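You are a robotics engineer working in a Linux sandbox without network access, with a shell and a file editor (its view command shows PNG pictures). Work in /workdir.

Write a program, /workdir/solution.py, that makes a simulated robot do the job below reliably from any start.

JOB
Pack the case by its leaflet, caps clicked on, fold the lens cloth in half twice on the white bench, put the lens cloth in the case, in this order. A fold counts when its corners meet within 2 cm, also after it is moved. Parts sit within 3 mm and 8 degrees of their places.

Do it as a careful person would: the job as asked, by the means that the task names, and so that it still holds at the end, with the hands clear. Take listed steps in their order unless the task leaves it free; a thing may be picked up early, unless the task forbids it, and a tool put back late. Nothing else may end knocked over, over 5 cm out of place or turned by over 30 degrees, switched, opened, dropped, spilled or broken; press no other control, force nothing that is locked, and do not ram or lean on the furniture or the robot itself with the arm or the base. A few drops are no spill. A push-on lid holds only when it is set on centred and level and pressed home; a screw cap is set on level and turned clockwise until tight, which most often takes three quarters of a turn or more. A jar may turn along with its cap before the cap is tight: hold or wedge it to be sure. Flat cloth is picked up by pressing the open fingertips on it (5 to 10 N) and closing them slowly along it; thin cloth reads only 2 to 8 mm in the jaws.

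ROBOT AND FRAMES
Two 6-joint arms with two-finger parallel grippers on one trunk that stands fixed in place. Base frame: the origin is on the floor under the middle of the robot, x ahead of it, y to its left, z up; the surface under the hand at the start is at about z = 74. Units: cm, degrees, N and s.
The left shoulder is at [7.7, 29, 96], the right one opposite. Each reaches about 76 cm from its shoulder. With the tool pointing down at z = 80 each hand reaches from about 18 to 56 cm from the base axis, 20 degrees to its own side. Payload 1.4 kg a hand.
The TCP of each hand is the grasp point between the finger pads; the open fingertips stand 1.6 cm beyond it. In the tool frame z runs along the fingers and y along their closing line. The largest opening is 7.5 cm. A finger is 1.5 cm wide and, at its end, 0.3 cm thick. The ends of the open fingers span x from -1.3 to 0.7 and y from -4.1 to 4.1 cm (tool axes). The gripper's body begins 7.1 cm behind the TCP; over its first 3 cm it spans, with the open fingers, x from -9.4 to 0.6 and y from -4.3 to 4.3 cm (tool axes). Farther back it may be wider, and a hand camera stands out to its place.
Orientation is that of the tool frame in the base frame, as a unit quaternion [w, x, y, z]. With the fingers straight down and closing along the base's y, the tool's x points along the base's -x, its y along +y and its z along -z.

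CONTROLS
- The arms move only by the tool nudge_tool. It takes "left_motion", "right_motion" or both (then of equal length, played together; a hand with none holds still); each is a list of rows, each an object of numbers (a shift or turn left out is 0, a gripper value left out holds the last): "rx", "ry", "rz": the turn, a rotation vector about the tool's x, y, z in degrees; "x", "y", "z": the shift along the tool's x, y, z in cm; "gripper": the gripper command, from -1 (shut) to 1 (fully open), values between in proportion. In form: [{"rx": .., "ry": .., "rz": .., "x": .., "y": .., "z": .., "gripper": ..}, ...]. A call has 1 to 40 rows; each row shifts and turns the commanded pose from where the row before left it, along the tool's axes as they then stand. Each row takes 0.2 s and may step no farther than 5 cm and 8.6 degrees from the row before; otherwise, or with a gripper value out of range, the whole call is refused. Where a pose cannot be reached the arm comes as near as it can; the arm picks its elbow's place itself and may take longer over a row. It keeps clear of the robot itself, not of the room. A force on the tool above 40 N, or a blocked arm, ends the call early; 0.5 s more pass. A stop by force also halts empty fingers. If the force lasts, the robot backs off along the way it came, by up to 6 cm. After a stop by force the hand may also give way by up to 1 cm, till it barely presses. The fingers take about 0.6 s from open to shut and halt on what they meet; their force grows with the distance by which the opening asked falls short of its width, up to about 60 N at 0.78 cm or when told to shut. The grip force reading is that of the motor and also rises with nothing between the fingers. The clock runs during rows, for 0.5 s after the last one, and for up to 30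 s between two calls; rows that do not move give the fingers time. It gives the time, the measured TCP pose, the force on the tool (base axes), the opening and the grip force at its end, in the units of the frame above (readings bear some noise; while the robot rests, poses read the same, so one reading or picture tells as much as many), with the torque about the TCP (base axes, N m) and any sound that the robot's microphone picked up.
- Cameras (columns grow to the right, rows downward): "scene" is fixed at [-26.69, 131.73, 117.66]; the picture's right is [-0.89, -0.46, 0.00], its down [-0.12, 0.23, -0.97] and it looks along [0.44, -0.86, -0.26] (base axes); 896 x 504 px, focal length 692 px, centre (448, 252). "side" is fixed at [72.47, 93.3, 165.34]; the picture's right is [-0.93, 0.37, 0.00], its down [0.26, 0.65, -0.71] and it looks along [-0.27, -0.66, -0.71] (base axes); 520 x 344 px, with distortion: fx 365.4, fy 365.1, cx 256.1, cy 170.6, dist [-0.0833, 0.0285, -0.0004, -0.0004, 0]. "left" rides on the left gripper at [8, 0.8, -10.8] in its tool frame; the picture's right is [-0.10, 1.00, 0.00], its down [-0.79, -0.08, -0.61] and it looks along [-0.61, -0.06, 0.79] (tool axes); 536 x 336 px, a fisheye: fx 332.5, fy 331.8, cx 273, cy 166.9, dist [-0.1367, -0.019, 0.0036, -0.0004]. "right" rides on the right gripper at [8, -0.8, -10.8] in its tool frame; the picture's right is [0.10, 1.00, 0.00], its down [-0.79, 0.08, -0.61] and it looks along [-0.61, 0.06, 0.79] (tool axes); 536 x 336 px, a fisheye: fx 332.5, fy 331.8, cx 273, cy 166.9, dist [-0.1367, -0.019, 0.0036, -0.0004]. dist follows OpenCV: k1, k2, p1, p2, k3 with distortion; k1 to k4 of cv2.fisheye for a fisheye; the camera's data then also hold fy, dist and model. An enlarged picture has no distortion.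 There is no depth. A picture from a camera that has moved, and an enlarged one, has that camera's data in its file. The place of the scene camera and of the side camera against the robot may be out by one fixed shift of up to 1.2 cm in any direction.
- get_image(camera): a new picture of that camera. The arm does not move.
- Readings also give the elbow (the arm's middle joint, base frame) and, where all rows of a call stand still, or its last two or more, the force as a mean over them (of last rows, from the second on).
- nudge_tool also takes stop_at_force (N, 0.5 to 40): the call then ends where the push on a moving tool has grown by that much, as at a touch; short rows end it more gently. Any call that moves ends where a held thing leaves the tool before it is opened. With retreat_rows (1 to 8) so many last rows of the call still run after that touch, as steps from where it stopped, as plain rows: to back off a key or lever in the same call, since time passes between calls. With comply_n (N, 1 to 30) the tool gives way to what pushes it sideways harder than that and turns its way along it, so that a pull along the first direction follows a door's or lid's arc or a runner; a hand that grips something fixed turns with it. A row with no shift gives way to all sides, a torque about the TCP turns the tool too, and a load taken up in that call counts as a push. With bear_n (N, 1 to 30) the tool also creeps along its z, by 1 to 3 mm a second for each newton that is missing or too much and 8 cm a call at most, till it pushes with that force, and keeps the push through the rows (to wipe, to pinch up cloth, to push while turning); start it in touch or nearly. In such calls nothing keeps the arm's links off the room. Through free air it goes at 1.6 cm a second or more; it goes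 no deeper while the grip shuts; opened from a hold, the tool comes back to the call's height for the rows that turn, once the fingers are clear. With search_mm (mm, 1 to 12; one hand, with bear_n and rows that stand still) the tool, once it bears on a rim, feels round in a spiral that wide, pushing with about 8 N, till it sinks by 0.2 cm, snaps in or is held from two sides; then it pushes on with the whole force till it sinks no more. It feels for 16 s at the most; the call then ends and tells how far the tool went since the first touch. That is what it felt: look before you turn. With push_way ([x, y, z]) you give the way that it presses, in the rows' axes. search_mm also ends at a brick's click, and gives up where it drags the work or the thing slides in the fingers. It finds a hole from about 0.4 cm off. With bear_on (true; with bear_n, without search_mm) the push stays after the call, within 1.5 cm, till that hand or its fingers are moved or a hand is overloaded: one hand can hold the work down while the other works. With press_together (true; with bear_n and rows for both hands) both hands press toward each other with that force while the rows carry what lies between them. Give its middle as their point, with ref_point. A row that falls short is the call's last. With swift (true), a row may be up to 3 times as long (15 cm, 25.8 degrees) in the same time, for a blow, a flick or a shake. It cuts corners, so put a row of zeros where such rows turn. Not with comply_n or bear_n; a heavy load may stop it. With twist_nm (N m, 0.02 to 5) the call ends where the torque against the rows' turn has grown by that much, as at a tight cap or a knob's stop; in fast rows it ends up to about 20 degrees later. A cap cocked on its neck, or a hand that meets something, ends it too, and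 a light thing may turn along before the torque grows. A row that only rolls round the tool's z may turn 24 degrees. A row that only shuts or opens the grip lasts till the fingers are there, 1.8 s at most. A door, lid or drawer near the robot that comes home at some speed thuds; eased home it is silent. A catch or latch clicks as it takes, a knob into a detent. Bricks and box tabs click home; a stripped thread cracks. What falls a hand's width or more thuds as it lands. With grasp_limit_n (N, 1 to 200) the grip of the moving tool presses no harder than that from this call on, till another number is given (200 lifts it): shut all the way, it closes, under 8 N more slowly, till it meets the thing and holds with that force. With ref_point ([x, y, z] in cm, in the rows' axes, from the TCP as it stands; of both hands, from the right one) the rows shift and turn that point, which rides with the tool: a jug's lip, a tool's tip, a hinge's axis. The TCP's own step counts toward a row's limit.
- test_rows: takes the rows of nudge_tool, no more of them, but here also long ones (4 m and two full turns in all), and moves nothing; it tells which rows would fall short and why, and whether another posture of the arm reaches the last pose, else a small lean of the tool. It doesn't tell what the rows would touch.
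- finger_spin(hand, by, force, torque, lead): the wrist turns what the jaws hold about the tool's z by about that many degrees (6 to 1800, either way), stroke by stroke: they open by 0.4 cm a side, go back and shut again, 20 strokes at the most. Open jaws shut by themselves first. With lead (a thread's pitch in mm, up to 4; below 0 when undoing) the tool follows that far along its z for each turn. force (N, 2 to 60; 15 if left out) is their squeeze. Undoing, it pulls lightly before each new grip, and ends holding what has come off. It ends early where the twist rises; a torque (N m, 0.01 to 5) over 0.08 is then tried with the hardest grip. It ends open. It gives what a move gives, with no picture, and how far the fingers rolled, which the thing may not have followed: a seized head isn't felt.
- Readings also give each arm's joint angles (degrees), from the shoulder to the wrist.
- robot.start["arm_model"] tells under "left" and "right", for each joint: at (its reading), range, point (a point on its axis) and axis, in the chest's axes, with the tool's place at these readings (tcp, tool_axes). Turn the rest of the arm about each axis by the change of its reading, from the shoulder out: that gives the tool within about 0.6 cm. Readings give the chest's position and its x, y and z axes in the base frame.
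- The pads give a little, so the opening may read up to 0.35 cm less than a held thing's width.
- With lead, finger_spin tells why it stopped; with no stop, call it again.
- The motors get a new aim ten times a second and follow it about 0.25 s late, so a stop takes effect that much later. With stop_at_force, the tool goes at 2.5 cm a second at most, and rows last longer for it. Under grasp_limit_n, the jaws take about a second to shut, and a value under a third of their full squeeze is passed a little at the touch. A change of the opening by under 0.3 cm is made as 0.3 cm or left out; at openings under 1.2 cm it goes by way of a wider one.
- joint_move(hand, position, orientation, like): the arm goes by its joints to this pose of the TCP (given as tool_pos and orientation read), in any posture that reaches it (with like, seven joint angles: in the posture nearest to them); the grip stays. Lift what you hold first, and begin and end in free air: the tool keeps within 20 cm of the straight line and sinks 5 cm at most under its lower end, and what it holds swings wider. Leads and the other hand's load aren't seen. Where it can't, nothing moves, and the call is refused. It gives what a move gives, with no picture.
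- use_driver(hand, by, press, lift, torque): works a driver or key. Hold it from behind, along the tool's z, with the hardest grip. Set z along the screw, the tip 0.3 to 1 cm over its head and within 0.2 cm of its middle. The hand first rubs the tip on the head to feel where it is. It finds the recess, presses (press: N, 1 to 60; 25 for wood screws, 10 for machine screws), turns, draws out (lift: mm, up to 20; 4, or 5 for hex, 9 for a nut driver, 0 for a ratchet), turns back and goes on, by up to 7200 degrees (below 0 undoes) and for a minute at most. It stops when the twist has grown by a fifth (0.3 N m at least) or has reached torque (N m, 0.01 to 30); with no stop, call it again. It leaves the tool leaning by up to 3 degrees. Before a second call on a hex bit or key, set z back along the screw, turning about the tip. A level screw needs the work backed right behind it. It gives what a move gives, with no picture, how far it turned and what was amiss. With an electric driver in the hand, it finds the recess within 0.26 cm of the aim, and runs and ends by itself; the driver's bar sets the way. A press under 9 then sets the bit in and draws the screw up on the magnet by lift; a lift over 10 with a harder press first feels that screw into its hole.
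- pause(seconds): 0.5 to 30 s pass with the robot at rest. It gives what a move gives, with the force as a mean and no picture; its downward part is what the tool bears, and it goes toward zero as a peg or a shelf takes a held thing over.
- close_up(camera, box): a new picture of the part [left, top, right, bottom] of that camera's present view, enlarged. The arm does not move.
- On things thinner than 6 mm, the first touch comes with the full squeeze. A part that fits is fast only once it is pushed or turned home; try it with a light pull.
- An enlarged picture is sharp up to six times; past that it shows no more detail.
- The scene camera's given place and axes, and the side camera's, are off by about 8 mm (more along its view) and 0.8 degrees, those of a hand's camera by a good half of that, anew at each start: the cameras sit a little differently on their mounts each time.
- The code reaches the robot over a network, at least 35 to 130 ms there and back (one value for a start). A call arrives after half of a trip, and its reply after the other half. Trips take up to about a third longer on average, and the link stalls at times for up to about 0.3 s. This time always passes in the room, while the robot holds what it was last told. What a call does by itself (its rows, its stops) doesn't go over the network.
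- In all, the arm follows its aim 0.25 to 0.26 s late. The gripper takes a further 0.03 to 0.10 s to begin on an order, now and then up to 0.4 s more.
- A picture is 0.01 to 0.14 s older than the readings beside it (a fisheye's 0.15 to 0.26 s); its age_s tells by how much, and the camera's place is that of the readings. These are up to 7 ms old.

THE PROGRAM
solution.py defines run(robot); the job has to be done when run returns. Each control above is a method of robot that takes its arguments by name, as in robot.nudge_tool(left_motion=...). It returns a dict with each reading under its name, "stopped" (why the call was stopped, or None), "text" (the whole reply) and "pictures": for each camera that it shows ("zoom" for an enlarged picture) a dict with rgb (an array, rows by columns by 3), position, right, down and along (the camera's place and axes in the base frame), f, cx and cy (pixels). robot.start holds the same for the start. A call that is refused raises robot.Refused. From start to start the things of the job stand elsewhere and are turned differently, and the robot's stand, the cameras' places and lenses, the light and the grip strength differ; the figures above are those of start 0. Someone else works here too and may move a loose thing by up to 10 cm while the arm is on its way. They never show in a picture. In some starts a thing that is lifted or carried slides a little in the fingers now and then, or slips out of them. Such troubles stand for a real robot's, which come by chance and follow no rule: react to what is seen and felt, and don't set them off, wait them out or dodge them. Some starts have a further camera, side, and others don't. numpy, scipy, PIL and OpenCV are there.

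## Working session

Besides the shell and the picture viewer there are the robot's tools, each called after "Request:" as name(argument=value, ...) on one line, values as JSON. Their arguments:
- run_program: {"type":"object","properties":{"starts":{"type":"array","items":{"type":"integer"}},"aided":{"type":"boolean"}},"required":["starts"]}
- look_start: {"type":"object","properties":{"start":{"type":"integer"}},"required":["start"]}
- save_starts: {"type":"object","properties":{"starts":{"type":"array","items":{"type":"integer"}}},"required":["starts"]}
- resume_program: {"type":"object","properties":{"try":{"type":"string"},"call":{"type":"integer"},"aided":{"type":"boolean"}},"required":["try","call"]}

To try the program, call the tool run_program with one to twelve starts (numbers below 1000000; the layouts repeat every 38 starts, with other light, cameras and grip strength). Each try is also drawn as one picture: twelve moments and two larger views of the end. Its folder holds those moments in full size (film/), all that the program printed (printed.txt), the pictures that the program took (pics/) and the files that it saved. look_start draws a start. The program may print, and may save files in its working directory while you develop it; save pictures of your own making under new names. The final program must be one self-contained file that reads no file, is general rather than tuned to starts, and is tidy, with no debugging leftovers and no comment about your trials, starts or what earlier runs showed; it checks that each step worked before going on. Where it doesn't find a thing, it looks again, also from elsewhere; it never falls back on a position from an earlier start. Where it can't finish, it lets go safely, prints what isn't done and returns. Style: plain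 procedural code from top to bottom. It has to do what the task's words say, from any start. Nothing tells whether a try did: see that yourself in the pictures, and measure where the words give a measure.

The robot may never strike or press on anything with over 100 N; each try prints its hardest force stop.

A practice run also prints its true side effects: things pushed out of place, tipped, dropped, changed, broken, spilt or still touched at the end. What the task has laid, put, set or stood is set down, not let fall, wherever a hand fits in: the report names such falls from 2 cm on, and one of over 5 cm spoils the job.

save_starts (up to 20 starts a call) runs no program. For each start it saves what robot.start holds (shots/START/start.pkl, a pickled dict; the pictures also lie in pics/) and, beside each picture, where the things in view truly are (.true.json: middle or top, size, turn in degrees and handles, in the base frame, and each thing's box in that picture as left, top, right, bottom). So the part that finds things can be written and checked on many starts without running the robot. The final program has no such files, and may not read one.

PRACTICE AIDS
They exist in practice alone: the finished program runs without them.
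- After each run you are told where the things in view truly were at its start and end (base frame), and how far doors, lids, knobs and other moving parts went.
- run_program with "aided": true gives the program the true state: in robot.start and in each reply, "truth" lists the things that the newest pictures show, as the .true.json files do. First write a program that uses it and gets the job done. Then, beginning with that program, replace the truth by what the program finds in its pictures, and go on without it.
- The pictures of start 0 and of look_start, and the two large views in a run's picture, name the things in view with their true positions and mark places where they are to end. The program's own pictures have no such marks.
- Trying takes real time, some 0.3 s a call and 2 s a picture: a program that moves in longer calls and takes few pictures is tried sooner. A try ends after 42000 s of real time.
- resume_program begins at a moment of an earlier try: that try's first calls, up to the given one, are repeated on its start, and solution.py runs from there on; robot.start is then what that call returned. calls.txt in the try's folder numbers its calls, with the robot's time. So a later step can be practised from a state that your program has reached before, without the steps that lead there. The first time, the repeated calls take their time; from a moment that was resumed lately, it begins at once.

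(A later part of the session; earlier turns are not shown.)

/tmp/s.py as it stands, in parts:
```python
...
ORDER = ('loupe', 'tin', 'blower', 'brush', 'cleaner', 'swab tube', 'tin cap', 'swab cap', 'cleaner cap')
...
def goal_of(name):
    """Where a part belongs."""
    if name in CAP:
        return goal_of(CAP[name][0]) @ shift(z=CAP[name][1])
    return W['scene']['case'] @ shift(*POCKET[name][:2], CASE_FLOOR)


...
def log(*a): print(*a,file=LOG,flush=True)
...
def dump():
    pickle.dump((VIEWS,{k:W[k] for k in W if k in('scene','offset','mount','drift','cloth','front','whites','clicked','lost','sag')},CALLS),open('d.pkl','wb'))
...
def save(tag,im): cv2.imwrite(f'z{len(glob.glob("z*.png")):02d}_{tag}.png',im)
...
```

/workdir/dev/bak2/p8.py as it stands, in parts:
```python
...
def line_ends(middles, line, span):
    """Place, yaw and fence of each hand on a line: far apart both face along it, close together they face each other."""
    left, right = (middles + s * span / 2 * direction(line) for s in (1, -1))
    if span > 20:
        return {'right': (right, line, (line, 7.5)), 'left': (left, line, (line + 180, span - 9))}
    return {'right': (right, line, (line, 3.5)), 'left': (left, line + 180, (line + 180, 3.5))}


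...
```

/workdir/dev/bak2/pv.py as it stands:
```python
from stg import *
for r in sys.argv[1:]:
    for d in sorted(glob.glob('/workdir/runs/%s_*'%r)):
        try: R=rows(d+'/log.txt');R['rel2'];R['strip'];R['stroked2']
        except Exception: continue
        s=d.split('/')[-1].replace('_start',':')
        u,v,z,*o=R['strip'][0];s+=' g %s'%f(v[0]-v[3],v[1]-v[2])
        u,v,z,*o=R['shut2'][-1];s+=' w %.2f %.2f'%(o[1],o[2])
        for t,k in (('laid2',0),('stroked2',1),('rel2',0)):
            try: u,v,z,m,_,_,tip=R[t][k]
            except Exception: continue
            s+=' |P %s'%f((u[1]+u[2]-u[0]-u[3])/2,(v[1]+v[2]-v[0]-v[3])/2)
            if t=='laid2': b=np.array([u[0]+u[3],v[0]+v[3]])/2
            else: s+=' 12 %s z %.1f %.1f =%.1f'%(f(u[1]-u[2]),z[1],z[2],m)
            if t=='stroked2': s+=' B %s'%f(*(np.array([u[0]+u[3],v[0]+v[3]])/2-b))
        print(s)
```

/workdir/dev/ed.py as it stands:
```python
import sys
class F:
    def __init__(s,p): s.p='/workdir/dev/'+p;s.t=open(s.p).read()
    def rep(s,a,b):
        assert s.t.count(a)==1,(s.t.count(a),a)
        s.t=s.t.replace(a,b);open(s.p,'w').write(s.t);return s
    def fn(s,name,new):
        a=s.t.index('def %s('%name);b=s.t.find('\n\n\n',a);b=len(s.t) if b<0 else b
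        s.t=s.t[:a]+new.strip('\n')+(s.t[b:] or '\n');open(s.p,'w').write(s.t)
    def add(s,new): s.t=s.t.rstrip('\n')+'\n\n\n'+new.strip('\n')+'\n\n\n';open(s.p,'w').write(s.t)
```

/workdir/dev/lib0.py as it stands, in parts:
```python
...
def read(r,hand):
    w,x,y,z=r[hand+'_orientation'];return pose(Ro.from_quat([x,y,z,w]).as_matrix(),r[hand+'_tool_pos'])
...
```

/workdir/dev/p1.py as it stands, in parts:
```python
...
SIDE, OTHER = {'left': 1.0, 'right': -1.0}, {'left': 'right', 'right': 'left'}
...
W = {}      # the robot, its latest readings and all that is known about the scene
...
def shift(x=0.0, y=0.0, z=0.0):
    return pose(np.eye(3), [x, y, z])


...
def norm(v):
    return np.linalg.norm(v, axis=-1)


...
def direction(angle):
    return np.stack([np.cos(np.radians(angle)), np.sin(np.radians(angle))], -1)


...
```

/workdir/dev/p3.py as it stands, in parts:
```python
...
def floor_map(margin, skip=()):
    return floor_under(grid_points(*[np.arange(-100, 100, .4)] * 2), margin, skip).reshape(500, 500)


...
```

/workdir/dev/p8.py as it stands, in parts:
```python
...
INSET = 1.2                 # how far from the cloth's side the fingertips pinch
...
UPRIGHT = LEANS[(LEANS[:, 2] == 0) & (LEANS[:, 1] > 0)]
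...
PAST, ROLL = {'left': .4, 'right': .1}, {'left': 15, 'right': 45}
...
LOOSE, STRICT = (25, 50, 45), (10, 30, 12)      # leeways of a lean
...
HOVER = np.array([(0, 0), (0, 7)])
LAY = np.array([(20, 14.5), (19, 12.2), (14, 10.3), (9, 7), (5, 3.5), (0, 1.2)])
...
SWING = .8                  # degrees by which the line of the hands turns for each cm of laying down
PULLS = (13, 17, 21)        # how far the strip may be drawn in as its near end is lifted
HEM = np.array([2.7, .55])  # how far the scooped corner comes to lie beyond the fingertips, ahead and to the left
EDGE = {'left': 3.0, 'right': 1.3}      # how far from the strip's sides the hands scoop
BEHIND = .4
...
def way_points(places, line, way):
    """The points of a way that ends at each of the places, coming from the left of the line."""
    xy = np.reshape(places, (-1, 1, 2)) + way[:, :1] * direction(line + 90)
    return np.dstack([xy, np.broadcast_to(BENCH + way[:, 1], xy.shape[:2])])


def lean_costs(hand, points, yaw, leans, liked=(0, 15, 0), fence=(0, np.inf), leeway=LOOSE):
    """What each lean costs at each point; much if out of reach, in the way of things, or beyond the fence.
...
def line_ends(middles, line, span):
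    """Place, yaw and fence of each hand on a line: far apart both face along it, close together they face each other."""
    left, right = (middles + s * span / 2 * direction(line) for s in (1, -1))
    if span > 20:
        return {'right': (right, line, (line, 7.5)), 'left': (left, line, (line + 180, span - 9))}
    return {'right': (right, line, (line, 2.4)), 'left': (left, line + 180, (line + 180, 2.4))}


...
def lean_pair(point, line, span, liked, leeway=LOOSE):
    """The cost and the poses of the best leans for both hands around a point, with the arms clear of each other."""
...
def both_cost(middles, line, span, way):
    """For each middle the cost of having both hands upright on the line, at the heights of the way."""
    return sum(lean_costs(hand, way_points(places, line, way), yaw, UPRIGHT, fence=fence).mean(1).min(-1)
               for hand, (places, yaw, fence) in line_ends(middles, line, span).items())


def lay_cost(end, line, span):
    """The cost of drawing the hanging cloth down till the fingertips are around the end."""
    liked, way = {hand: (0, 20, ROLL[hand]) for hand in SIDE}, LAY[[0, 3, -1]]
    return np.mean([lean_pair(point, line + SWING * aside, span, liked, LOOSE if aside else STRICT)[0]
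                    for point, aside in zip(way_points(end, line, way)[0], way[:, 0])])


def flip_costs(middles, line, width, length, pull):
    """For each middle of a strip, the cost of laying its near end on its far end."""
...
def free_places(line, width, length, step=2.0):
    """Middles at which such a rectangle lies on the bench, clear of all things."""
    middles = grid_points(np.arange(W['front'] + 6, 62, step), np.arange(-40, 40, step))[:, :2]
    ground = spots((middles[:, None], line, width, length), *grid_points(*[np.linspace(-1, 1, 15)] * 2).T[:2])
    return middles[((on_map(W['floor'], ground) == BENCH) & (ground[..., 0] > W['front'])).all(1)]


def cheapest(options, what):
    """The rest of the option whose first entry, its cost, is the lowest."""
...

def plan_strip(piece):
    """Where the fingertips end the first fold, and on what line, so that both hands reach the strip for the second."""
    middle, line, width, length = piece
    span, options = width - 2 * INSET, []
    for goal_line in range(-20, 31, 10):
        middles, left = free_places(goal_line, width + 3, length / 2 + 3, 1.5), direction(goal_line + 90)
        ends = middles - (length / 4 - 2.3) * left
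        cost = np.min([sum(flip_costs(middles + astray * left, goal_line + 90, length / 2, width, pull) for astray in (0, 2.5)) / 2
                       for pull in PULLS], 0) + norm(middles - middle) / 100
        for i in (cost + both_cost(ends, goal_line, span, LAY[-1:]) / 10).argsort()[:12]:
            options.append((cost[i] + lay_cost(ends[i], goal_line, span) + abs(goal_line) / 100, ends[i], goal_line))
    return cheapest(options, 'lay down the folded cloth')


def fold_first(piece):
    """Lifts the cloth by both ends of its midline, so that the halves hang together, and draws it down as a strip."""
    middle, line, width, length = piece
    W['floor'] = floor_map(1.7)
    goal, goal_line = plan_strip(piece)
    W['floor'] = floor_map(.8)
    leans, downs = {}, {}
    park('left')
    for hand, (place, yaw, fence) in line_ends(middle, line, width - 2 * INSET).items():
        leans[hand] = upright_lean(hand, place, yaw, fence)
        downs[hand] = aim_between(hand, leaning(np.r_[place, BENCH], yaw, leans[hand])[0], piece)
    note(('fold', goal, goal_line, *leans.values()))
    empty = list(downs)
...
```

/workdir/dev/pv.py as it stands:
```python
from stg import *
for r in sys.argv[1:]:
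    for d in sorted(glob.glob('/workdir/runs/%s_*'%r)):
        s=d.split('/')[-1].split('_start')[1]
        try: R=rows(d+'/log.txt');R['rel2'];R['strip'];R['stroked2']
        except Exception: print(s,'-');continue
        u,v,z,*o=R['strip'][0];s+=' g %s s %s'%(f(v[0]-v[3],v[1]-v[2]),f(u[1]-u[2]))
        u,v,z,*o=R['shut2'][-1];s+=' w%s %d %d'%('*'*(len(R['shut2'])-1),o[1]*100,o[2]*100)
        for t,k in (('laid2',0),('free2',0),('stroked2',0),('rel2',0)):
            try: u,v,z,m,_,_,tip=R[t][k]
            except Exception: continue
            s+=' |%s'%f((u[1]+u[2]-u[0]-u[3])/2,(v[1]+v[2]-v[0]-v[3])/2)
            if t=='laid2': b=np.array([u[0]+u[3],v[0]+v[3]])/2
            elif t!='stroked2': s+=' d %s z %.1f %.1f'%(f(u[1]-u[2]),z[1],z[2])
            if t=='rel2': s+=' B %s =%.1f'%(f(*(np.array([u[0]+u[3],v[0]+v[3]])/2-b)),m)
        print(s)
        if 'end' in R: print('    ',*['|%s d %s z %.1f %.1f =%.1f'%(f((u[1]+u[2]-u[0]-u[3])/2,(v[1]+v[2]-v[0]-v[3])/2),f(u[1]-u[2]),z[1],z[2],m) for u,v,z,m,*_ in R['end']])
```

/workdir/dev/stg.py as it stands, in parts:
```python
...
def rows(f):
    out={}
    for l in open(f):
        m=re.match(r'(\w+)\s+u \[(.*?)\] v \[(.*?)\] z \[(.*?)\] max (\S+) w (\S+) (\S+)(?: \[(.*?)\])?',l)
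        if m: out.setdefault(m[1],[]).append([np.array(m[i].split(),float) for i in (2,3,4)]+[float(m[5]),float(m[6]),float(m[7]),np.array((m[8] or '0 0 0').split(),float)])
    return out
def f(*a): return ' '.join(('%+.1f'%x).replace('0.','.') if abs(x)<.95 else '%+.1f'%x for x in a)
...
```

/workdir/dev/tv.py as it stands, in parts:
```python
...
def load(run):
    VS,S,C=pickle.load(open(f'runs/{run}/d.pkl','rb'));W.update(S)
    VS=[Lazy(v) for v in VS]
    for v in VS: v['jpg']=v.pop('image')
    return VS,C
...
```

```bash
cd /workdir/dev; cat > sw.py <<'E'
from stg import *
T=[]
for r in range(int(sys.argv[1]),int(sys.argv[2])+1):
    for d in sorted(glob.glob('/workdir/runs/%03d_*'%r)):
        try: R=rows(d+'/log.txt');u,v,z,*o=R['strip'][0];S=R['shut2'][0];E=R['rel2'][0];L=R['lifted2'][0]
        except Exception: continue
        T.append((u[1]-u[2],v[1]-v[2],S[4],len(R['shut2']),E[3],r,int(d[-4:].strip('t')),E[0][1]-E[0][2]+E[0][0]-E[0][3]))
T=np.array(sorted(T));np.save('/tmp/T.npy',T)
for s in np.unique(T[:,0].round(1)):
    t=T[T[:,0].round(1)==s];print('%+.1f'%s,' '.join('%d%s:%.1f'%(x[2]*100,'*'*int(x[3]-1),x[4]) for x in t[t[:,2].argsort()]))
E
python3 sw.py 88 106
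```

```text
-1.1 16:4.6
-0.5 20:3.6
-0.2 15:11.8
-0.1 30:2.6
+0.1 43:1.6
+0.2 19:1.9 28*:2.3 33:2.2
+0.3 0*****:16.1 19:2.4 21:2.4 22:2.1 24:1.4 24:3.5 25:4.3 25:1.5 25:1.6 26:2.0 27:1.6 27:1.4 27:1.3 30:2.0 43:1.9 45:1.5
+0.4 0*:2.7 9:3.5 21:2.1 22:1.4 24:1.7 24*:2.7 25:1.4 25:1.5 26:2.0 27:1.2 27:2.4 27:1.5 27:1.6 27:2.0 38:2.1 48:3.5 54:1.8
+0.5 18:3.0 19:1.1 20:2.2 20:1.4 20:1.6 23:1.7 23:2.5 24:1.4 25:1.9 26:1.3 26:2.4 26:1.7 26:1.8 27:1.2 27:1.5 28:2.1 35:2.1 39:2.8 40:1.6 42:1.5 53:2.2 55:2.2 85:13.8
+0.6 15*:4.8 16:2.3 17:1.9 20:1.2 24:1.2 24:2.3 24:5.8 25:1.6 26:1.7 26:2.2 28:1.2 28:0.9 88*:4.4
+0.7 14:1.1 14:18.6 17:3.8 19:1.8 20:0.9 23:2.1 24:1.3 25:2.4 31:1.7
+0.8 0*:13.2 15:4.5 18:2.1 18:3.1 19:5.0 23:1.2 23:1.9 28:1.6 83:14.6 88:13.9
+0.9 0**:14.5 13:1.8 15:2.3 22:2.5 62:2.3
+1.2 18:2.4
+1.4 18:3.2 23:3.2
+1.5 20:1.6
+1.8 0*:4.7
+1.9 22:3.1
+2.0 0*:13.7
```

```bash
cd /workdir/dev; python3 stg.py 106; for s in 2856 2861 2854; do sed -n '/STAGE FLAT/,$p' ../runs/106_start$s/log.txt | grep -v "^gap\|cost look\|^dragged" | cut -c1-150; done
```

```text
106:2850 |st +.7 -.4 n -.4 |sh +.2 +.4 z 0.9 0.6 w 0.25 0.40 |wa +.2 +.6 |rel 03 +.7 +.7 12 +2.4 +.1 P -.1 +.1 z 1.4 1.2 = 2.4
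106:2851
106:2852 |st +1.4 -.1 n +1.5 |sh -.9 +2.4 z 0.2 0.1 w 0.18 0.32 |wa -1.0 +2.3 |rel 03 -.6 +2.3 12 +2.2 +.4 P +1.0 -.6 z 1.4 0.6 = 3.2
106:2853 |st +.6 +.2 n -.0 |sh +.5 +.2 z 1.0 0.2 w 0.20 0.25 |wa +1.0 +.6 |rel 03 +1.5 +.5 12 +1.8 -.7 P -.2 -.7 z 1.4 0.4 = 2.2
106:2854 |st +.5 +.7 n +.4 |sh +.4 +.7 z 0.4 0.1 w 0.26 0.24 |wa +.4 +.9 |rel 03 +.7 +1.0 12 +.9 +.4 P -.5 +.2 z 1.0 1.4 = 1.8
106:2856 |st +.8 +.2 n -.1 |sh -.3 +1.7 z 0.6 1.4 w 0.19 0.24 |wa -.3 +1.7 |rel 03 +.7 +1.3 12 +.2 -1.7 P +2.6 -2.7 z 1.7 1.0 = 5.0
106:2857 |st +.6 +.4 n +.2 |sh +.4 +.6 z 0.7 0.0 w 0.25 0.25 |wa +.3 +.6 |rel 03 +.8 +.7 12 +1.0 -.1 P +.0 +.2 z 1.2 1.5 = 1.6
106:2859 |st +.1 +.6 n -.3 |sh +.1 +.6 z 0.5 0.0 w 0.43 0.25 |wa +.0 +.6 |rel 03 +.2 +.6 12 +1.2 -.5 P -.3 +.2 z 0.9 1.3 = 1.6
106:2860
106:2861 |st +.6 +.2 n -.2 |sh -.3 +1.2 z 1.0 0.1 w 0.23 0.28 |wa -.4 +1.6 |rel 03 +.0 +1.6 12 +1.2 -.8 P -.5 +.8 z 1.0 1.2 = 2.5
106:2869 |st +.4 +.0 n -.1 |sh +.1 +.5 z 0.4 0.1 w 0.25 0.25 |wa +.1 +.4 |rel 03 +.2 +.5 12 +.7 -.3 P +.6 -.1 z 1.0 1.2 = 1.4
106:2876 |st +.4 +.1 n -.5 |sh +.0 +.3 z 0.5 0.0 w 0.27 0.26 |wa +.0 +.3 |rel 03 +.2 +.3 12 +.6 -.5 P +.4 -.2 z 1.0 1.2 = 1.2
STAGE FLAT call 683 795.9 1686 (array([47.91, 20.12]), 92.70062947273254, 28.64919090270996, 28.566736221313477)
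cost lay down the folded cloth 7.1
aim right [62.63  6.98] [34.64  5.71] -0.10658760003573077
aim left [60.79 34.32] [32.68 33.35] 0.8869620862014971
fold [54.41 10.73] -10 [ 0. 35.  0.] [ 0. 15.  0.]
STAGE STRIP call 724 929.8 2052 (array([56.08, 15.69]), 77.17121887207031, 14.642048835754395, 28.384292602539062)
strip   u [28.9  0.8  0.  28.1] v [ 0.  -0.1  0.  -0.2] z [0.1 0.2 0.1 0.1] max 28.9 w 7.5 7.5 [ 1.2 -1.  16.9] 724
cost fold the strip 1.0
aim right [40.62 11.71] [40.9 11.8]
aim left [43.87 25.98] [43.9  26.13]
landed2 u [28.9  0.8  0.  28.1] v [ 0.  -0.1  0.  -0.2] z [0.1 0.2 0.1 0.1] max 28.9 w 4.69 4.69 [ 0.9 -2.7 -0.4] 740
shut2   u [27.5  2.6  2.7 27.8] v [ 1.5 -1.1 -1.1 -0.2] z [0.1 0.6 1.4 0.1] max 25.2 w 0.19 0.24 [ 2.4 -2.7 -0.3] 746
aim behind 0.0
lifted2 u [27.6  3.3  3.3 27.8] v [ 1.4 -1.  -1.  -0.2] z [0.1 4.4 5.2 0.1] max 25.0 w 0.19 0.24 [ 3.1 -2.7  3.6] 748
way2    u [ 9.5 -4.9 -4.8  9.8] v [ 4.8 -1.1 -1.   3.1] z [ 0.1 11.3 12.1  0.1] max 19.5 w 0.19 0.24 [-5.  -2.7 10.3] 752
aim far [55.26 24.72] None 3.0
aim far [55.26 24.72] None 3.0
aim far [55.26 24.72] None 3.0
aim far [55.26 24.72] None 3.0
laid2   u [11.   8.7  8.8 10.3] v [ 4.2 -0.2 -0.3  2.9] z [0.1 1.8 2.6 0.1] max 5.6 w 0.19 0.24 [ 8.5 -2.   0.8] 764
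free2   u [11.   7.1  5.6 10.3] v [ 4.2 -0.1  0.7  3. ] z [0.2 1.1 1.5 0.1] max 6.6 w 1.94 1.92 [ 8.5 -1.9  4.2] 768
borne2  u [11.   7.1  5.5 10.3] v [4.2 0.  0.7 3. ] z [0.2 1.  1.4 0.1] max 6.7 w 1.22 1.22 [ 5.3 -2.  -0.4] 778
stroked2 u [10.7 13.  12.3 10. ] v [4.6 0.4 2.1 3.3] z [0.2 1.7 1.8 0.1] max 5.0 w 7.21 7.22 [ 8.1 -1.8 -0.3] 779
rel2    u [10.7 13.  12.8 10. ] v [4.6 0.4 2.1 3.3] z [0.2 1.7 1.  0.1] max 5.0 w 7.21 7.22 [ 8.  -1.7  6.4] 780
STAGE PACKET call 787 1025.6 2388 (array([48.69, 20.17]), 79.69515228271484, 15.107755661010742, 15.197198867797852)
cost bring the cloth to the case 0.5
drag right [41.94 15.49] 214.69515228271484 [34.7 35. ] 35 72
   ! 797 stopped in row 9 (right hand): the held thing left the tool; the commanded pose is now the measured one stopped in row 9 (right hand): the he
   ! 800 stopped in row 14 (right hand): the held thing left the tool; the commanded pose is now the measured one stopped in row 14 (right hand): the 
nipped  u [-1.6  0.3  0.  -2.4] v [ 2.6 -1.6  0.   1.7] z [0.2 1.7 0.9 0.1] max 4.8 w 7.5 0.41 [-12.6 -11.    0. ] 806
left    u [-1.7  0.6  0.  -2.4] v [ 2.5 -1.5  0.   1.6] z [0.2 1.7 0.9 0.1] max 4.8 w 7.5 4.33 [-12.7 -11.2   6.6] 815
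aim bay [-21.22  -8.93] (318.36645889282227, 15.673107147216797, 15.008745193481445)
cost bring the cloth to the case -1.7
drag right [ 41.85 -38.53] 273.36645889282227 [-86.63  15.  ] 38 38
   ! 829 stopped in row 24 (right hand): the held thing left the tool; the commanded pose is now the measured one stopped in row 24 (right hand): the 
nipped  u [-1.6  0.4  0.  -2.4] v [ 2.6 -1.6  0.   1.8] z [0.2 1.7 0.8 0.1] max 4.9 w 7.5 0.44 [-12.2 -10.6  -0.3] 835
left    u [-1.6  0.9  0.  -2.4] v [ 2.4 -1.3  0.   1.7] z [0.7 2.1 1.3 0.6] max 4.7 w 7.5 4.56 [-10.8  -9.3   6.3] 845
aim bay [0.53 0.34] (468.7998867034912, 15.859922409057617, 15.910276412963867)
END 850 1181.0 2860
end     u [ 2.6 -1.4  0.   2.9] v [-1.3  0.7  0.  -0.2] z [0.7 2.1 1.3 0.6] max 4.7 w 7.5 7.46 [-24.8 -26.   27.3] 850
STAGE FLAT call 429 502.6 1111 (array([50.56, 20.48]), 78.16635131835938, 27.89298439025879, 28.508195877075195)
cost lay down the folded cloth 3.0
aim right [62.45  4.36] [34.35 10.39] 0.051997840523987315
aim left [66.6  31.43] [39.39 37.43] 0.1222507918876459
fold [44.4   7.96] 20 [ 0. 35.  0.] [ 0. 15.  0.]
STAGE STRIP call 469 609.5 1420 (array([42.6, 13.7]), 109.15561294555664, 14.380422592163086, 28.42559242248535)
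strip   u [28.7  0.5  0.  28.1] v [ 0.  -0.2  0.  -0.2] z [0.2 0.2 0.1 0.1] max 28.7 w 7.48 7.5 [23.5 -2.9 16.7] 469
cost fold the strip 0.4
aim right [31.54  2.25] [31.38  3.15]
aim left [26.82 15.83] [26.96 15.56]
landed2 u [28.7  0.5  0.  28.1] v [ 0.  -0.2  0.  -0.2] z [0.2 0.2 0.1 0.1] max 28.7 w 4.67 4.69 [ 1.1 -2.3  0.1] 484
aim jam left 0.91
aim jam left 0.23
shut2   u [27.6  2.5  2.2 27.9] v [ 1.  -1.5 -0.6 -0.2] z [0.2 1.  0.1 0.1] max 25.7 w 0.23 0.28 [ 3.  -2.7  0.6] 492
aim behind 0.0
lifted2 u [27.3  3.1  2.8 27.7] v [ 1.4 -1.2 -0.5 -0.2] z [0.2 5.  4.  0.1] max 25.2 w 0.22 0.28 [ 3.8 -2.5  4.5] 494
way2    u [14.  -1.3 -1.4 14.4] v [ 3.  -1.  -0.2  1.4] z [ 0.1 10.7  9.8  0.1] max 19.1 w 0.22 0.28 [-0.6 -2.4 10.2] 498
aim far [40.96 22.12] None 3.1
aim far [40.96 22.12] [39.59 23.34] 3.1
aim far [39.59 23.34] [40.25 23.57] 3.1
aim far [40.25 23.57] None 3.1
laid2   u [15.9 11.8 11.7 15.9] v [2.9 1.4 2.3 1.3] z [0.1 1.4 0.7 0.1] max 4.6 w 0.22 0.28 [12.4  0.1  0.9] 511
free2   u [15.9 15.4 13.9 15.9] v [2.9 2.1 2.9 1.3] z [0.2 1.8 1.7 0.1] max 3.1 w 1.85 1.88 [11.8  0.2  3.9] 515
borne2  u [16.  15.5 14.  16.1] v [2.7 1.9 2.8 1.1] z [0.1 1.8 1.7 0.1] max 3.1 w 1.15 1.18 [ 9.4 -0.1  0.1] 529
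stroked2 u [15.6 15.9 14.6 15.7] v [2.4 2.  2.8 0.8] z [0.1 0.7 1.2 0.1] max 2.5 w 7.21 7.18 [12.  -0.   0.1] 530
rel2    u [15.7 15.8 14.6 15.7] v [2.5 2.1 2.9 0.9] z [0.1 1.  1.2 0.1] max 2.5 w 7.21 7.18 [11.7  0.   7.1] 531
STAGE PACKET call 538 711.2 1810 (array([37.19, 14.19]), 108.43494987487793, 14.599874496459961, 14.362703323364258)
cost bring the cloth to the case 0.0
drag right [33.73  7.26] 243.43494987487793 [63.43 25.  ] 24 70
nipped  u [1.6 1.6 0.  1.5] v [-0.6 -0.8  0.  -2.1] z [0.1 1.1 1.3 0.1] max 2.8 w 7.5 0.46 [ -9.9 -12.    0.4] 548
left    u [1.8 1.5 0.  1.7] v [-0.4 -0.7  0.  -1.8] z [0.1 1.1 1.3 0.1] max 2.8 w 7.5 4.57 [ -9.9 -11.9   7.3] 555
aim bay [-20.39   8.  ] (308.45370864868164, 14.22363567352295, 13.642061233520508)
cost bring the cloth to the case -2.0
drag right [ 31.71 -29.97] 263.45370864868164 [-96.55  15.  ] 48 48
nipped  u [2.2 1.4 0.  2.1] v [-0.3 -0.7  0.  -1.7] z [0.1 1.1 1.3 0.1] max 3.0 w 7.5 0.23 [ -9.9 -11.9  -0.2] 568
left    u [2.  1.2 0.  1.9] v [ 0.5 -0.9  0.  -0.7] z [0.7 1.7 1.8 0.6] max 2.3 w 7.5 4.58 [ -9.8 -11.3   7.3] 579
aim bay [-0.78  0.43] (444.8055725097656, 14.098888397216797, 14.053620338439941)
END 584 852.7 2274
end     u [-1.7 -1.4  0.  -2. ] v [-1.   0.5  0.   0.1] z [0.7 1.7 1.8 0.6] max 2.3 w 7.5 7.48 [-15.8 -14.6  27.2] 584
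STAGE FLAT call 531 862.5 1606 (array([46.68, 26.07]), 88.40885925292969, 28.197261810302734, 28.162551879882812)
cost lay down the folded cloth 3.2
aim right [61.37 11.66] [32.63 12.96] -0.2716080929142129
aim left [60.43 39.24] [32.6  40.67] 0.555656233104203
fold [43.87 14.05] 20 [ 0. 35.  0.] [ 0. 15.  0.]
STAGE STRIP call 572 968.0 1889 (array([41.54, 19.76]), 110.2248592376709, 14.03197193145752, 28.255277633666992)
strip   u [28.7  0.5  0.  28.2] v [ 0.5  0.4  0.  -0.2] z [0.2 0.1 0.1 0.1] max 28.7 w 7.49 7.49 [ 14.3 -11.7  16.4] 572
cost fold the strip 0.4
aim right [30.71  8.29] [30.72  9.15]
aim left [25.86 21.46] [25.95 21.49]
landed2 u [28.7  0.5  0.  28.2] v [ 0.5  0.4  0.  -0.2] z [0.2 0.1 0.1 0.1] max 28.7 w 4.68 4.68 [ 0.5 -1.5 -0.3] 591
shut2   u [28.2  2.1  2.7 27.8] v [ 0.4  0.1 -0.4 -0.3] z [0.2 0.4 0.1 0.1] max 26.1 w 0.26 0.24 [ 2.2 -1.6 -0.2] 597
aim behind 0.0
lifted2 u [28.1  2.8  3.6 27.8] v [ 0.4  0.1 -0.4 -0.3] z [0.2 4.7 4.3 0.1] max 25.7 w 0.26 0.24 [ 3.1 -1.5  4. ] 599
way2    u [14.4 -1.6 -0.9 14. ] v [ 3.2  0.2 -0.2  2.3] z [ 0.2 11.1 10.6  0.1] max 19.6 w 0.26 0.24 [-1.1 -1.4 10.3] 603
aim far [39.73 27.95] None 2.8
aim far [39.73 27.95] [38.12 29.28] 2.8
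aim far [38.12 29.28] [38.88 29.67] 2.8
aim far [38.88 29.67] None 2.8
laid2   u [15.6 11.5 12.3 14.9] v [2.8 2.6 2.3 2. ] z [0.2 1.5 1.1 0.1] max 4.2 w 0.26 0.24 [11.8  1.1  0.7] 614
free2   u [15.6 14.5 13.  14.9] v [2.9 2.8 2.1 2. ] z [0.2 1.6 1.7 0.1] max 3.2 w 1.9 1.92 [11.8  1.2  4.3] 618
borne2  u [15.6 14.5 13.  14.9] v [2.9 2.8 2.1 2. ] z [0.2 1.6 1.8 0.1] max 3.1 w 1.2 1.22 [ 8.7  1.1 -0.2] 629
stroked2 u [15.2 14.8 13.9 14.4] v [2.6 2.6 2.2 1.8] z [0.2 1.  1.4 0.1] max 1.8 w 7.25 7.25 [11.5  1.1 -0.2] 630
rel2    u [15.2 14.8 13.9 14.5] v [2.7 2.6 2.2 1.7] z [0.2 1.  1.4 0.1] max 1.8 w 7.25 7.22 [11.4  0.9  6.8] 631
STAGE PACKET call 640 1072.4 2255 (array([34.78, 19.55]), 109.09349250793457, 14.10185432434082, 14.165457725524902)
cost bring the cloth to the case 0.0
drag right [31.51 12.81] 244.09349250793457 [64.09 25.  ] 25 69
nipped  u [2.2 1.3 0.  1.2] v [ 0.   0.2  0.  -0.4] z [0.2 1.3 1.5 0.1] max 2.6 w 7.25 0.29 [ -9.9 -11.2   0.4] 650
left    u [2.5 1.7 0.  1.5] v [ 0.1  0.2  0.  -0.4] z [0.2 1.  1.4 0.1] max 2.8 w 7.25 4.56 [ -9.8 -11.3   7.4] 657
aim bay [-20.43   3.63] (312.3574562072754, 13.436924934387207, 14.21391487121582)
cost bring the cloth to the case -2.0
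drag right [ 31.74 -29.36] 267.3574562072754 [-92.64  15.  ] 46 46
nipped  u [2.4 1.7 0.  1.4] v [ 0.1  0.2  0.  -0.4] z [0.2 1.  1.4 0.1] max 2.7 w 7.25 0.36 [-10.3 -11.7  -0.3] 673
left    u [2.3 1.5 0.  1.3] v [ 0.  -0.1  0.  -0.4] z [0.7 1.7 1.8 0.6] max 2.6 w 7.25 4.58 [ -9.3 -10.7   7.3] 684
aim bay [ 0.65 -0.37] (450.0, 12.999998092651367, 14.749998092651367)
END 689 1223.0 2699
end     u [-2.2 -1.4  0.  -1.3] v [-0.8 -0.4  0.  -0. ] z [0.7 1.7 1.8 0.6] max 2.6 w 7.25 7.49 [-17.8 -16.9  27.3] 689
```

```bash
cd /workdir/dev; cat > nip.py <<'E'
from stg import *
def Q(x): u,v,z=x[:3];return np.array([u[2]-u[3],u[1]-u[3],u[0]-u[3],v[2]-v[3],v[1]-v[3],v[0]-v[3]])
D={}
for r in sys.argv[1:]:
    for d in sorted(glob.glob('/workdir/runs/%s_*'%r)):
        try: R=rows(d+'/log.txt');a=R['rel2'][-1];n=R['nipped'];b=R['left']
        except Exception: continue
        if a[3]>4 or len(n)!=len(b): continue
        for i,(x,y) in enumerate(zip(n,b)):
            D.setdefault('nip%d'%min(i,1),[]).append(Q(x)-Q(a));D.setdefault('rim' if i==len(b)-1 else 'lane',[]).append(Q(y)-Q(x));a=y
        D.setdefault('all',[]).append(Q(a)-Q(R['rel2'][-1]))
print('     u2 u1 u0 v2 v1 v0 relative to corner 3')
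for k,v in D.items(): print(k,len(v),f(*np.mean(v,0)),'| sd',f(*np.std(v,0)))
E
python3 nip.py 096 102 106
```

```text
     u2 u1 u0 v2 v1 v0 relative to corner 3
nip0 16 -.2 -.1 +.2 +.0 -.1 -.2 | sd +.3 +.2 +.2 +.3 +.2 +.2
lane 16 -.1 -.1 +.0 -.1 -.1 +.0 | sd +.2 +.2 +.1 +.2 +.2 +.1
nip1 16 -.1 -.0 +.0 +.0 -.0 -.0 | sd +.2 +.2 +.1 +.1 +.1 +.1
rim 16 -.1 -.1 +.0 -.1 -.2 -.0 | sd +.4 +.2 +.2 +.4 +.4 +.2
all 16 -.4 -.3 +.2 -.1 -.4 -.2 | sd +.3 +.3 +.3 +.6 +.5 +.3
```

```bash
cd /workdir/dev; python3 pv.py 101 102 104 | grep -v "^  " | cut -c1-150; grep -h "^A=\|^VAR=" ../runs/101_*/solution.py | sort -u | cut -c1-250;  grep -h "^A=\|^VAR=" ../runs/102_*/solution.py | sort -u | cut -c1-250
```

```text
2284 g +.4 -.3 s +.4 w 21 42 |-3.3 -.5 |-4.7 -.4 d -.2 z 1.3 1.1 |-3.5 -.8 |-.8 -.8 d +1.3 z 1.5 1.6 B -1.0 +.1 =2.1
2291 g +.7 +.3 s +.4 w 26 27 |-3.0 -.1 |-3.6 +.2 d +.3 z 1.9 1.6 |-.2 -1.1 |-.1 -0.9 d +1.5 z 0.8 1.4 B -.8 -.1 =2.0
2310 g +.6 -.2 s +.3 w 30 38 |-3.4 +.1 |-4.2 +.2 d +.1 z 1.6 1.5 |-3.0 +.1 |-.7 -.6 d +1.0 z 1.3 1.4 B +.1 -.3 =2.0
2329 g +.7 +.2 s +.5 w 53 42 |-3.7 +.4 |-4.3 +.7 d +.2 z 2.0 1.5 |-1.4 -.3 |-.8 -.5 d +1.1 z 1.1 1.3 B -1.0 -.0 =2.2
2360 g -.4 -.0 s +.9 w 22 22 |-3.4 -1.2 |-3.2 -.8 d +.8 z 3.0 1.6 |-1.2 -1.1 |-.9 -.5 d +1.8 z 0.3 0.8 B -.9 -.3 =2.5
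2367 g +.9 +.1 s +.3 w 27 27 |-3.2 -.2 |-3.6 +.4 d +.3 z 1.9 1.7 |-.8 -.1 |-.3 +.0 d +.9 z 1.1 1.4 B -.8 -.4 =1.6
2386 g +.2 -.2 s +.4 w 27 48 |-3.3 +.2 |-3.9 +.6 d +.2 z 1.8 1.6 |-.8 -.4 |-.3 -.5 d +.9 z 0.9 1.4 B -1.0 +.0 =1.5
2405 g -.1 +.3 s +.7 w 23 44 |-3.1 -.6 |-4.4 -.4 d -.6 z 2.3 1.6 |-.2 -1.8 |-.2 -.2 d +1.0 z 1.4 1.7 B -.9 -.1 =2.1
2436 g +.9 -.2 s +.3 w 26 96 |-2.5 +.1 |-1.1 -.0 d +1.4 z 1.2 1.5 |+.7 -.2 |+.5 -.1 d +1.2 z 1.2 1.4 B -.3 +.3 =2.0
2443 g -.2 +.2 s +.8 w 18 26 |-5.2 -1.7 |-1.0 +.3 d +1.9 z 1.1 2.2 |-1.1 +1.1 |-1.1 +1.0 d +2.1 z 0.4 1.5 B -.4 -.2 =3.1
2462 g -.1 -.3 s +.5 w 28 28 |-2.7 +.0 |-.3 +.6 d +1.7 z 1.5 1.8 |+.7 +.8 |+.5 +.8 d +1.2 z 1.3 1.4 B -.2 +.1 =2.1
2474 g +.2 +.1 s +.9 w 15 25 |-2.9 +.1 |-1.3 +.6 d +1.8 z 1.0 0.7 |-.7 +.8 |-.9 +.8 d +1.7 z 1.0 0.3 B +.3 -.6 =2.3
2481 g +.3 +.1 s +.6 w 24 28 |-3.9 +1.8 |-3.4 +2.2 d +2.0 z 1.7 1.0 |-2.5 +.4 |-2.7 +1.0 d +2.8 z 1.1 0.9 B +.3 +.8 =5.8
2500 g -.4 -.3 s +.5 w 25 25 |-2.6 +.2 |-.8 +.0 d +.4 z 1.3 1.6 |+1.0 -.4 |+.5 -.2 d +.6 z 1.3 1.4 B -.6 +.3 =1.9
2512 g +.1 -.3 s +.5 w 40 36 |-2.8 -.4 |-.6 -.4 d +1.0 z 1.6 1.8 |+.4 +.2 |-.0 +.6 d +.7 z 0.9 1.5 B +.9 +.1 =1.6
2519 g +.7 +.1 s +.5 w 55 43 |-2.5 +.5 |-3.5 +.8 d -.2 z 1.6 1.1 |+.3 +.9 |+.1 +.9 d +1.2 z 1.6 1.7 B +.4 -.1 =2.2
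2538 g -.1 -1.7 s +.2 w 33 38 |-2.7 -.7 |-.4 -.8 d +1.4 z 1.8 1.7 |-.2 -.1 |+.0 -.1 d +1.0 z 1.5 1.8 B +2.6 -.6 =2.2
2664 g -2.9 +.2 s +1.2 w 18 21 |-3.0 -1.4 |+.2 -.7 d -.1 z 0.1 1.2 |+.3 -.2 |+.2 -.4 d +.0 z 0.4 1.0 B +.2 -.8 =2.4
2671 g -.2 +.2 s +.9 w** 18 28 |-4.6 -7.7 |-3.3 -7.2 d +8.2 z 0.9 0.5 |-2.8 -6.7 |-3.5 -6.8 d +9.2 z 1.0 0.5 B +.1 -.5 =14.5
2690 g -.1 -.3 s +.6 w 26 48 |-3.5 -.8 |-1.2 -.4 d +1.2 z 1.9 1.9 |-.1 -.1 |-.3 -.3 d +.8 z 1.1 1.5 B -.6 +.0 =1.7
2702 g +.9 +.2 s +.4 w 54 41 |-3.5 +.0 |-.3 +.2 d +2.1 z 1.3 2.0 |+.2 +.4 |+.1 +.3 d +1.4 z 1.1 1.5 B -.5 +.1 =1.8
2709 g +.4 +.0 s +.5 w 26 30 |-3.5 -1.2 |-1.2 -.4 d +1.6 z 2.1 1.8 |+.3 -.1 |+.1 -.1 d +1.1 z 1.2 1.2 B -.5 -.1 =1.3
2740 g -2.1 +.1 s +2.0 w* 15 23 |-7.7 -5.6 |-6.6 -5.5 d +9.5 z 0.3 1.5 |-4.6 -5.9 |-5.1 -5.5 d +7.8 z 0.4 0.5 B -.4 -.5 =13.7
2747 g +.8 +.2 s +.4 w* 107 26 |-3.5 -3.4 |-1.2 -2.2 d +2.2 z 2.1 1.6 |+.3 -1.7 |+.1 -1.8 d +1.9 z 1.4 1.3 B -.2 -.4 =2.7
2766 g +.0 -.2 s +.7 w 31 42 |-3.7 -1.6 |-.3 -0.9 d +1.4 z 1.8 2.1 |+.6 -.6 |+.4 -.7 d +.7 z 0.9 1.1 B -.7 +.3 =1.7
2778 g +1.1 +.1 s +.8 w* 15 34 |-7.0 -6.5 |-6.0 -6.2 d +9.0 z 2.0 1.4 |-3.7 -5.9 |-3.8 -5.7 d +6.7 z 2.0 0.6 B -.6 +.1 =13.2
2785 g +1.1 -.1 s +.3 w***** 21 25 |-8.6 -9.0 |-9.1 -8.4 d +4.0 z 0.5 1.7 |-5.8 -9.0 |-3.4 -7.9 d +11.4 z 0.8 1.0 B -.3 +.0 =16.1
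VAR=dict(zip(starts(2),[{}]*6+[dict(EDGE=1.9)]*6))
VAR={}
VAR=dict(zip(starts(6),[{}]*3+[dict(BACK=3.6)]*3+[dict(BACK=3.6,SKIM=2)]*3))
VAR={}
```

```bash
cd /workdir/dev; pkill -f mock.py; python3 - <<'E'
from ed import F
f=F('p8.py')
f.rep("(right, line, (line, 2.4)), 'left'","(right, line, (line, 3.5)), 'left'")
f.rep("EDGE = {'left': 3.0, 'right': 1.3}","EDGE = {'left': 2.9, 'right': 1.1}")
E
cat > feas.py <<'E'
import sys,pickle,glob,time
G={};exec(''.join(open(f'/workdir/dev/p{i}.py').read()+'\n' for i in range(1,10)),G);globals().update(G)
C={}
def nt(t):
    if t[0]=='cost': C[t[1]]=t[2]
G['note']=nt
try: CAL=pickle.load(open('/tmp/cal.pkl','rb'))
except Exception:
    CAL=[pickle.load(open(d+'/d.pkl','rb'))[1] for d in sorted(glob.glob('/workdir/runs/106_*'))];pickle.dump(CAL,open('/tmp/cal.pkl','wb'))
def setup(cx,cy,k):
    W.update({key:CAL[k%12][key] for key in('offset','drift','mount')});W['scene']={'case':shift(cx,cy,74)};W['front']=cx-28.5
    for n in ORDER: W['scene'][n]=goal_of(n)
L=[(48,-29.5),(48,-19.5),(48,-14.5),(48,-9.5),(53,-24.5),(53,-14.5),(53,-9.5),(58,-29.5),(58,-14.5),(58,-9.5),(63,-29.5),(63,-14.5),(63,-9.5)]
if __name__=='__main__':
  for i,(cx,cy) in enumerate(L):
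    if i%2!=int(sys.argv[1]): continue
    out=[]
    for k in range(2):
        setup(cx,cy,i+5*k);W['floor']=floor_map(1.7)
        try: g,l=plan_strip((np.array([max(cx-13,42),cy+38]),90,28.2,28.2))
        except Trouble: g,l=np.zeros(2),0
        out.append('%5.1f %s %d'%(C['lay down the folded cloth'],g.round(),l))
    print(cx,cy,*out,sep=' | ',flush=True)
E
export OMP_NUM_THREADS=1; python3 -c "import feas"; time (python3 feas.py 0 > /tmp/f0 & python3 feas.py 1 > /tmp/f1; wait); sort /tmp/f0 /tmp/f1
```

```text
48 | -14.5 |   5.6 [45. 20.] 20 |   5.6 [45. 20.] 20
48 | -19.5 |   3.6 [44. 14.] 20 |   3.6 [44. 14.] 20
48 | -29.5 |   3.1 [45.  5.] 20 |   3.0 [46.  6.] 10
48 | -9.5 | 153.0 [0. 0.] 0 | 119.8 [0. 0.] 0
53 | -14.5 |   5.2 [46. 20.] 10 |   5.0 [46. 20.] 10
53 | -24.5 |   2.6 [44.  8.] 20 |   2.6 [44.  8.] 20
53 | -9.5 |   7.4 [48. 14.] 0 |   7.4 [48. 14.] 0
58 | -14.5 |   3.5 [48. 12.] 0 |   3.5 [48. 12.] 0
58 | -29.5 |   2.4 [48.  5.] 0 |   2.5 [48.  3.] 0
58 | -9.5 |   3.5 [48. 14.] 0 |   3.5 [48. 14.] 0
63 | -14.5 |   3.5 [51. 11.] 0 |   3.5 [51. 11.] 0
63 | -29.5 |   3.0 [51.  9.] 0 |   3.0 [51.  8.] 0
63 | -9.5 |  40.9 [0. 0.] 0 |   6.1 [54. 14.] 0
real	1m36.089s
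user	3m0.209s
sys	0m0.457s
```

```bash
cd /workdir/dev; cat > feas2.py <<'E'
from feas import *
def parts(middles,line,width,length,pull):
    ahead, span = direction(line - 90), width - sum(EDGE.values())
    starts = middles - (length / 2 - 3) * ahead
    room = (middles - pull * ahead)[:, 0] - abs(ahead[1]) * width / 2 - W['front']
    out=[]
    for m,way in((starts - ahead,HOVER),(starts - (pull - 8) * ahead,np.array([(0, 13)])),(starts + (length - 1 - pull) * ahead,HOVER)):
        for hand,(places,yaw,fence) in line_ends(m,line,span).items():
            out+=list(lean_costs(hand, way_points(places, line, way), yaw, UPRIGHT, fence=fence).min(-1).T)
    return np.array(out+[50*(room<2)]).T
for cx,cy,k in((48,-9.5,3),(63,-9.5,12)):
    setup(cx,cy,k);W['floor']=floor_map(1.7);print(cx,cy,W['offset'],W['drift'])
    for gl in range(-30,51,10):
        m=free_places(gl,31.2,17.1,1.5);o=[]
        for pull in (9,)+PULLS:
            p=parts(m,gl+90,14.1,28.2,pull);i=p.sum(1).argmin();o.append((p[i].sum(),pull,m[i],p[i].round().astype(int)))
        print(gl,*min(o,key=lambda x:x[0])[1:])
E
python3 feas2.py
```

```text
48 -9.5 {'left': array([-0.20416863, -0.29598457,  0.94066781,  0.78576657, -0.23377056,
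       -3.34693591]), 'right': array([-0.23557883, -0.25729038,  0.57635607, -2.61705612, -0.26680776,
       -2.08743943])} {'left': array([ 0.47620509, -0.56938181, -0.08106309]), 'right': array([-0.8020806 , -0.17653169,  0.00822945])}
-30 9 [42.  24.5] [  0   0 451 451   0 451   1   0  59  59   0]
-20 13 [ 39. -37.] [  0   0   1   1   1   0   0   0 543 543   0]
-10 13 [40.5 20. ] [0 0 1 1 0 2 1 0 0 0 0]
0 21 [43.5 18.5] [0 0 0 0 0 0 1 0 0 0 0]
10 17 [42. 29.] [0 0 0 0 0 1 1 1 0 0 0]
20 21 [43.5 32. ] [ 0  0  0  0  0 70  3 70  0  0 50]
30 21 [40.5 32. ] [  1   0   1   1   0 450   3  70   0   0  50]
40 17 [42. 35.] [  1   2   1   1   0   1 543 543   0   0   0]
50 21 [45. 26.] [451 451   0   0   0   0 543 543   0   0   0]
63 -9.5 {'left': array([-4.33756070e-01,  1.97040166e-03,  7.87596137e-01,  1.92110663e+00,
       -7.14117086e-01,  2.12891779e+00]), 'right': array([-0.55524361,  0.27973738,  0.11232684, -2.43711369, -0.95182656,
        0.731686  ])} {'left': array([ 0.62421645, -0.38310852, -0.19994323]), 'right': array([-1.13876179, -0.65841804,  0.09984262])}
-30 21 [ 52.5 -38.5] [  0   0 543 543   0   1   0   0 543 543  50]
-20 21 [55.5 23. ] [  0   0  73  73   0 450   1   2   3   3  50]
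-10 17 [55.5 20. ] [0 0 1 1 0 1 2 3 0 1 0]
0 17 [54.  18.5] [0 0 0 0 0 0 1 2 0 0 0]
10 21 [52.5 18.5] [ 0  0  0  0  0  0  1  1  0  0 50]
20 21 [52.5 18.5] [ 0  0  0  0  0  0  1  1  0  0 50]
30 21 [52.5 18.5] [  0   1   0   0   0   0 452 453   0   0  50]
40 13 [52.5 20. ] [451   1   0   0   1   0 543 543   0   0   0]
50 21 [55.5 26. ] [543 543   0   0   1   0 543 543   0   0   0]
```

```bash
cd /workdir/dev; cat > feas2.py <<'E'
from feas import *
width=length=28.2;span=width-2*INSET
for cx,cy,k in(((48,-9.5,3),(63,-9.5,12))[int(sys.argv[1])],):
    setup(cx,cy,k);W['floor']=floor_map(1.7);print(cx,cy)
    for goal_line in range(-20,21,5):
        middles, left = free_places(goal_line, width + 3, length / 2 + 3, 1.5), direction(goal_line + 90)
        ends = middles - (length / 4 - 2.3) * left
        cost = np.min([sum(flip_costs(middles + astray * left, goal_line + 90, length / 2, width, pull) for astray in (0, 2.5)) / 2 for pull in PULLS], 0)
        o=[]
        for i in np.nonzero(cost<60)[0][:60]:
            liked, way = {hand: (0, 20, ROLL[hand]) for hand in SIDE}, LAY[[0, 3, -1]]
            c=np.array([lean_pair(point, goal_line + SWING * aside, span, liked, LOOSE if aside else STRICT)[0] for point, aside in zip(way_points(ends[i], goal_line, way)[0], way[:, 0])])
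            o.append((cost[i]+c.mean(),'%s %.0f %s'%(middles[i],cost[i],c.round())))
        print(goal_line,len(o),*[x[1] for x in sorted(o)[:3]],sep=' | ')
E
export OMP_NUM_THREADS=1;python3 feas2.py 0 >/tmp/f0 & python3 feas2.py 1 > /tmp/f1; wait; cat /tmp/f0 /tmp/f1
```

```text
48 -9.5
-20 | 0
-15 | 0
-10 | 2 | [40.5 20. ] 36 [  0.   1. 450.] | [39. 20.] 43 [  0.   1. 450.]
-5 | 14 | [39.  18.5] 3 [  0.   0. 450.] | [37.5 18.5] 3 [  0.   0. 450.] | [36.  18.5] 4 [  0.   0. 450.]
0 | 17 | [36.  18.5] 3 [  0.   0. 450.] | [37.5 18.5] 3 [  0.   0. 450.] | [37.5 20. ] 3 [  0.   0. 450.]
5 | 0
10 | 1 | [42. 29.] 54 [  0.   1. 450.]
15 | 0
20 | 0
63 -9.5
-20 | 0
-15 | 0
-10 | 0
-5 | 11 | [51.  18.5] 38 [0. 0. 2.] | [54.  18.5] 43 [1. 0. 2.] | [52.5 18.5] 55 [0. 0. 2.]
0 | 18 | [54.  18.5] 40 [0. 0. 2.] | [51. 17.] 54 [0. 0. 2.] | [51.  18.5] 54 [0. 0. 2.]
5 | 16 | [51. 17.] 54 [0. 0. 2.] | [51.  18.5] 54 [0. 0. 2.] | [51. 20.] 55 [0. 0. 2.]
10 | 6 | [52.5 18.5] 56 [0. 0. 2.] | [52.5 20. ] 56 [0. 0. 2.] | [52.5 21.5] 56 [0. 0. 2.]
15 | 3 | [52.5 20. ] 56 [0. 0. 3.] | [52.5 18.5] 56 [0. 0. 4.] | [54.  18.5] 56 [0. 0. 4.]
20 | 2 | [52.5 18.5] 56 [0. 0. 4.] | [52.5 20. ] 57 [0. 0. 4.]
```

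```bash
cd /workdir/dev; python3 - <<'E'
from ed import F
f=F('p8.py')
f.fn('plan_strip','''
def plan_strip(piece):
    """Where the fingertips end the first fold, and on what line, so that both hands reach the strip for the second."""
    middle, line, width, length = piece
    span, options = width - 2 * INSET, []
    for margin in (1.7, .8):
        W['floor'] = floor_map(margin)
        for goal_line in range(-20, 31, 10):
            middles, left = free_places(goal_line, width + 2 * margin, length / 2 + 3, 1.5), direction(goal_line + 90)
            ends = middles - (length / 4 - 2.3) * left
            cost = np.min([np.mean([flip_costs(middles + astray * left, goal_line + 90, length / 2, width, pull)
                                    for astray in (0, 1.5 * margin)], 0) for pull in PULLS], 0) + norm(middles - middle) / 100
            for i in (cost + both_cost(ends, goal_line, span, LAY[-1:]) / 10).argsort()[:12]:
                options.append(((cost[i] + lay_cost(ends[i], goal_line, span)) / 5 + abs(goal_line) / 500, ends[i], goal_line))
        if any(option[0] < 3 for option in options):
            break
    return cheapest(options, 'lay down the folded cloth')
''')
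f.rep("""    W['floor'] = floor_map(1.7)
    goal, goal_line = plan_strip(piece)""","""    goal, goal_line = plan_strip(piece)""")
E
export OMP_NUM_THREADS=1; sed -i "s/    if i%2!=int(sys.argv\[1\]): continue/    if i%2!=int(sys.argv[1]) or len(sys.argv)>2 and cy<-10: continue/" feas.py; (python3 feas.py 0 x > /tmp/f0 & python3 feas.py 1 x > /tmp/f1; wait); sort /tmp/f0 /tmp/f1
```

```text
48 | -9.5 |   1.6 [45. 12.] 0 |   1.5 [44. 24.] 10
53 | -9.5 |   2.0 [46. 14.] 0 |   2.0 [46. 14.] 0
58 | -9.5 |   0.7 [48. 14.] 0 |   0.7 [48. 14.] 0
63 | -9.5 |   0.6 [50. 12.] 0 |   1.2 [54. 14.] 0
```

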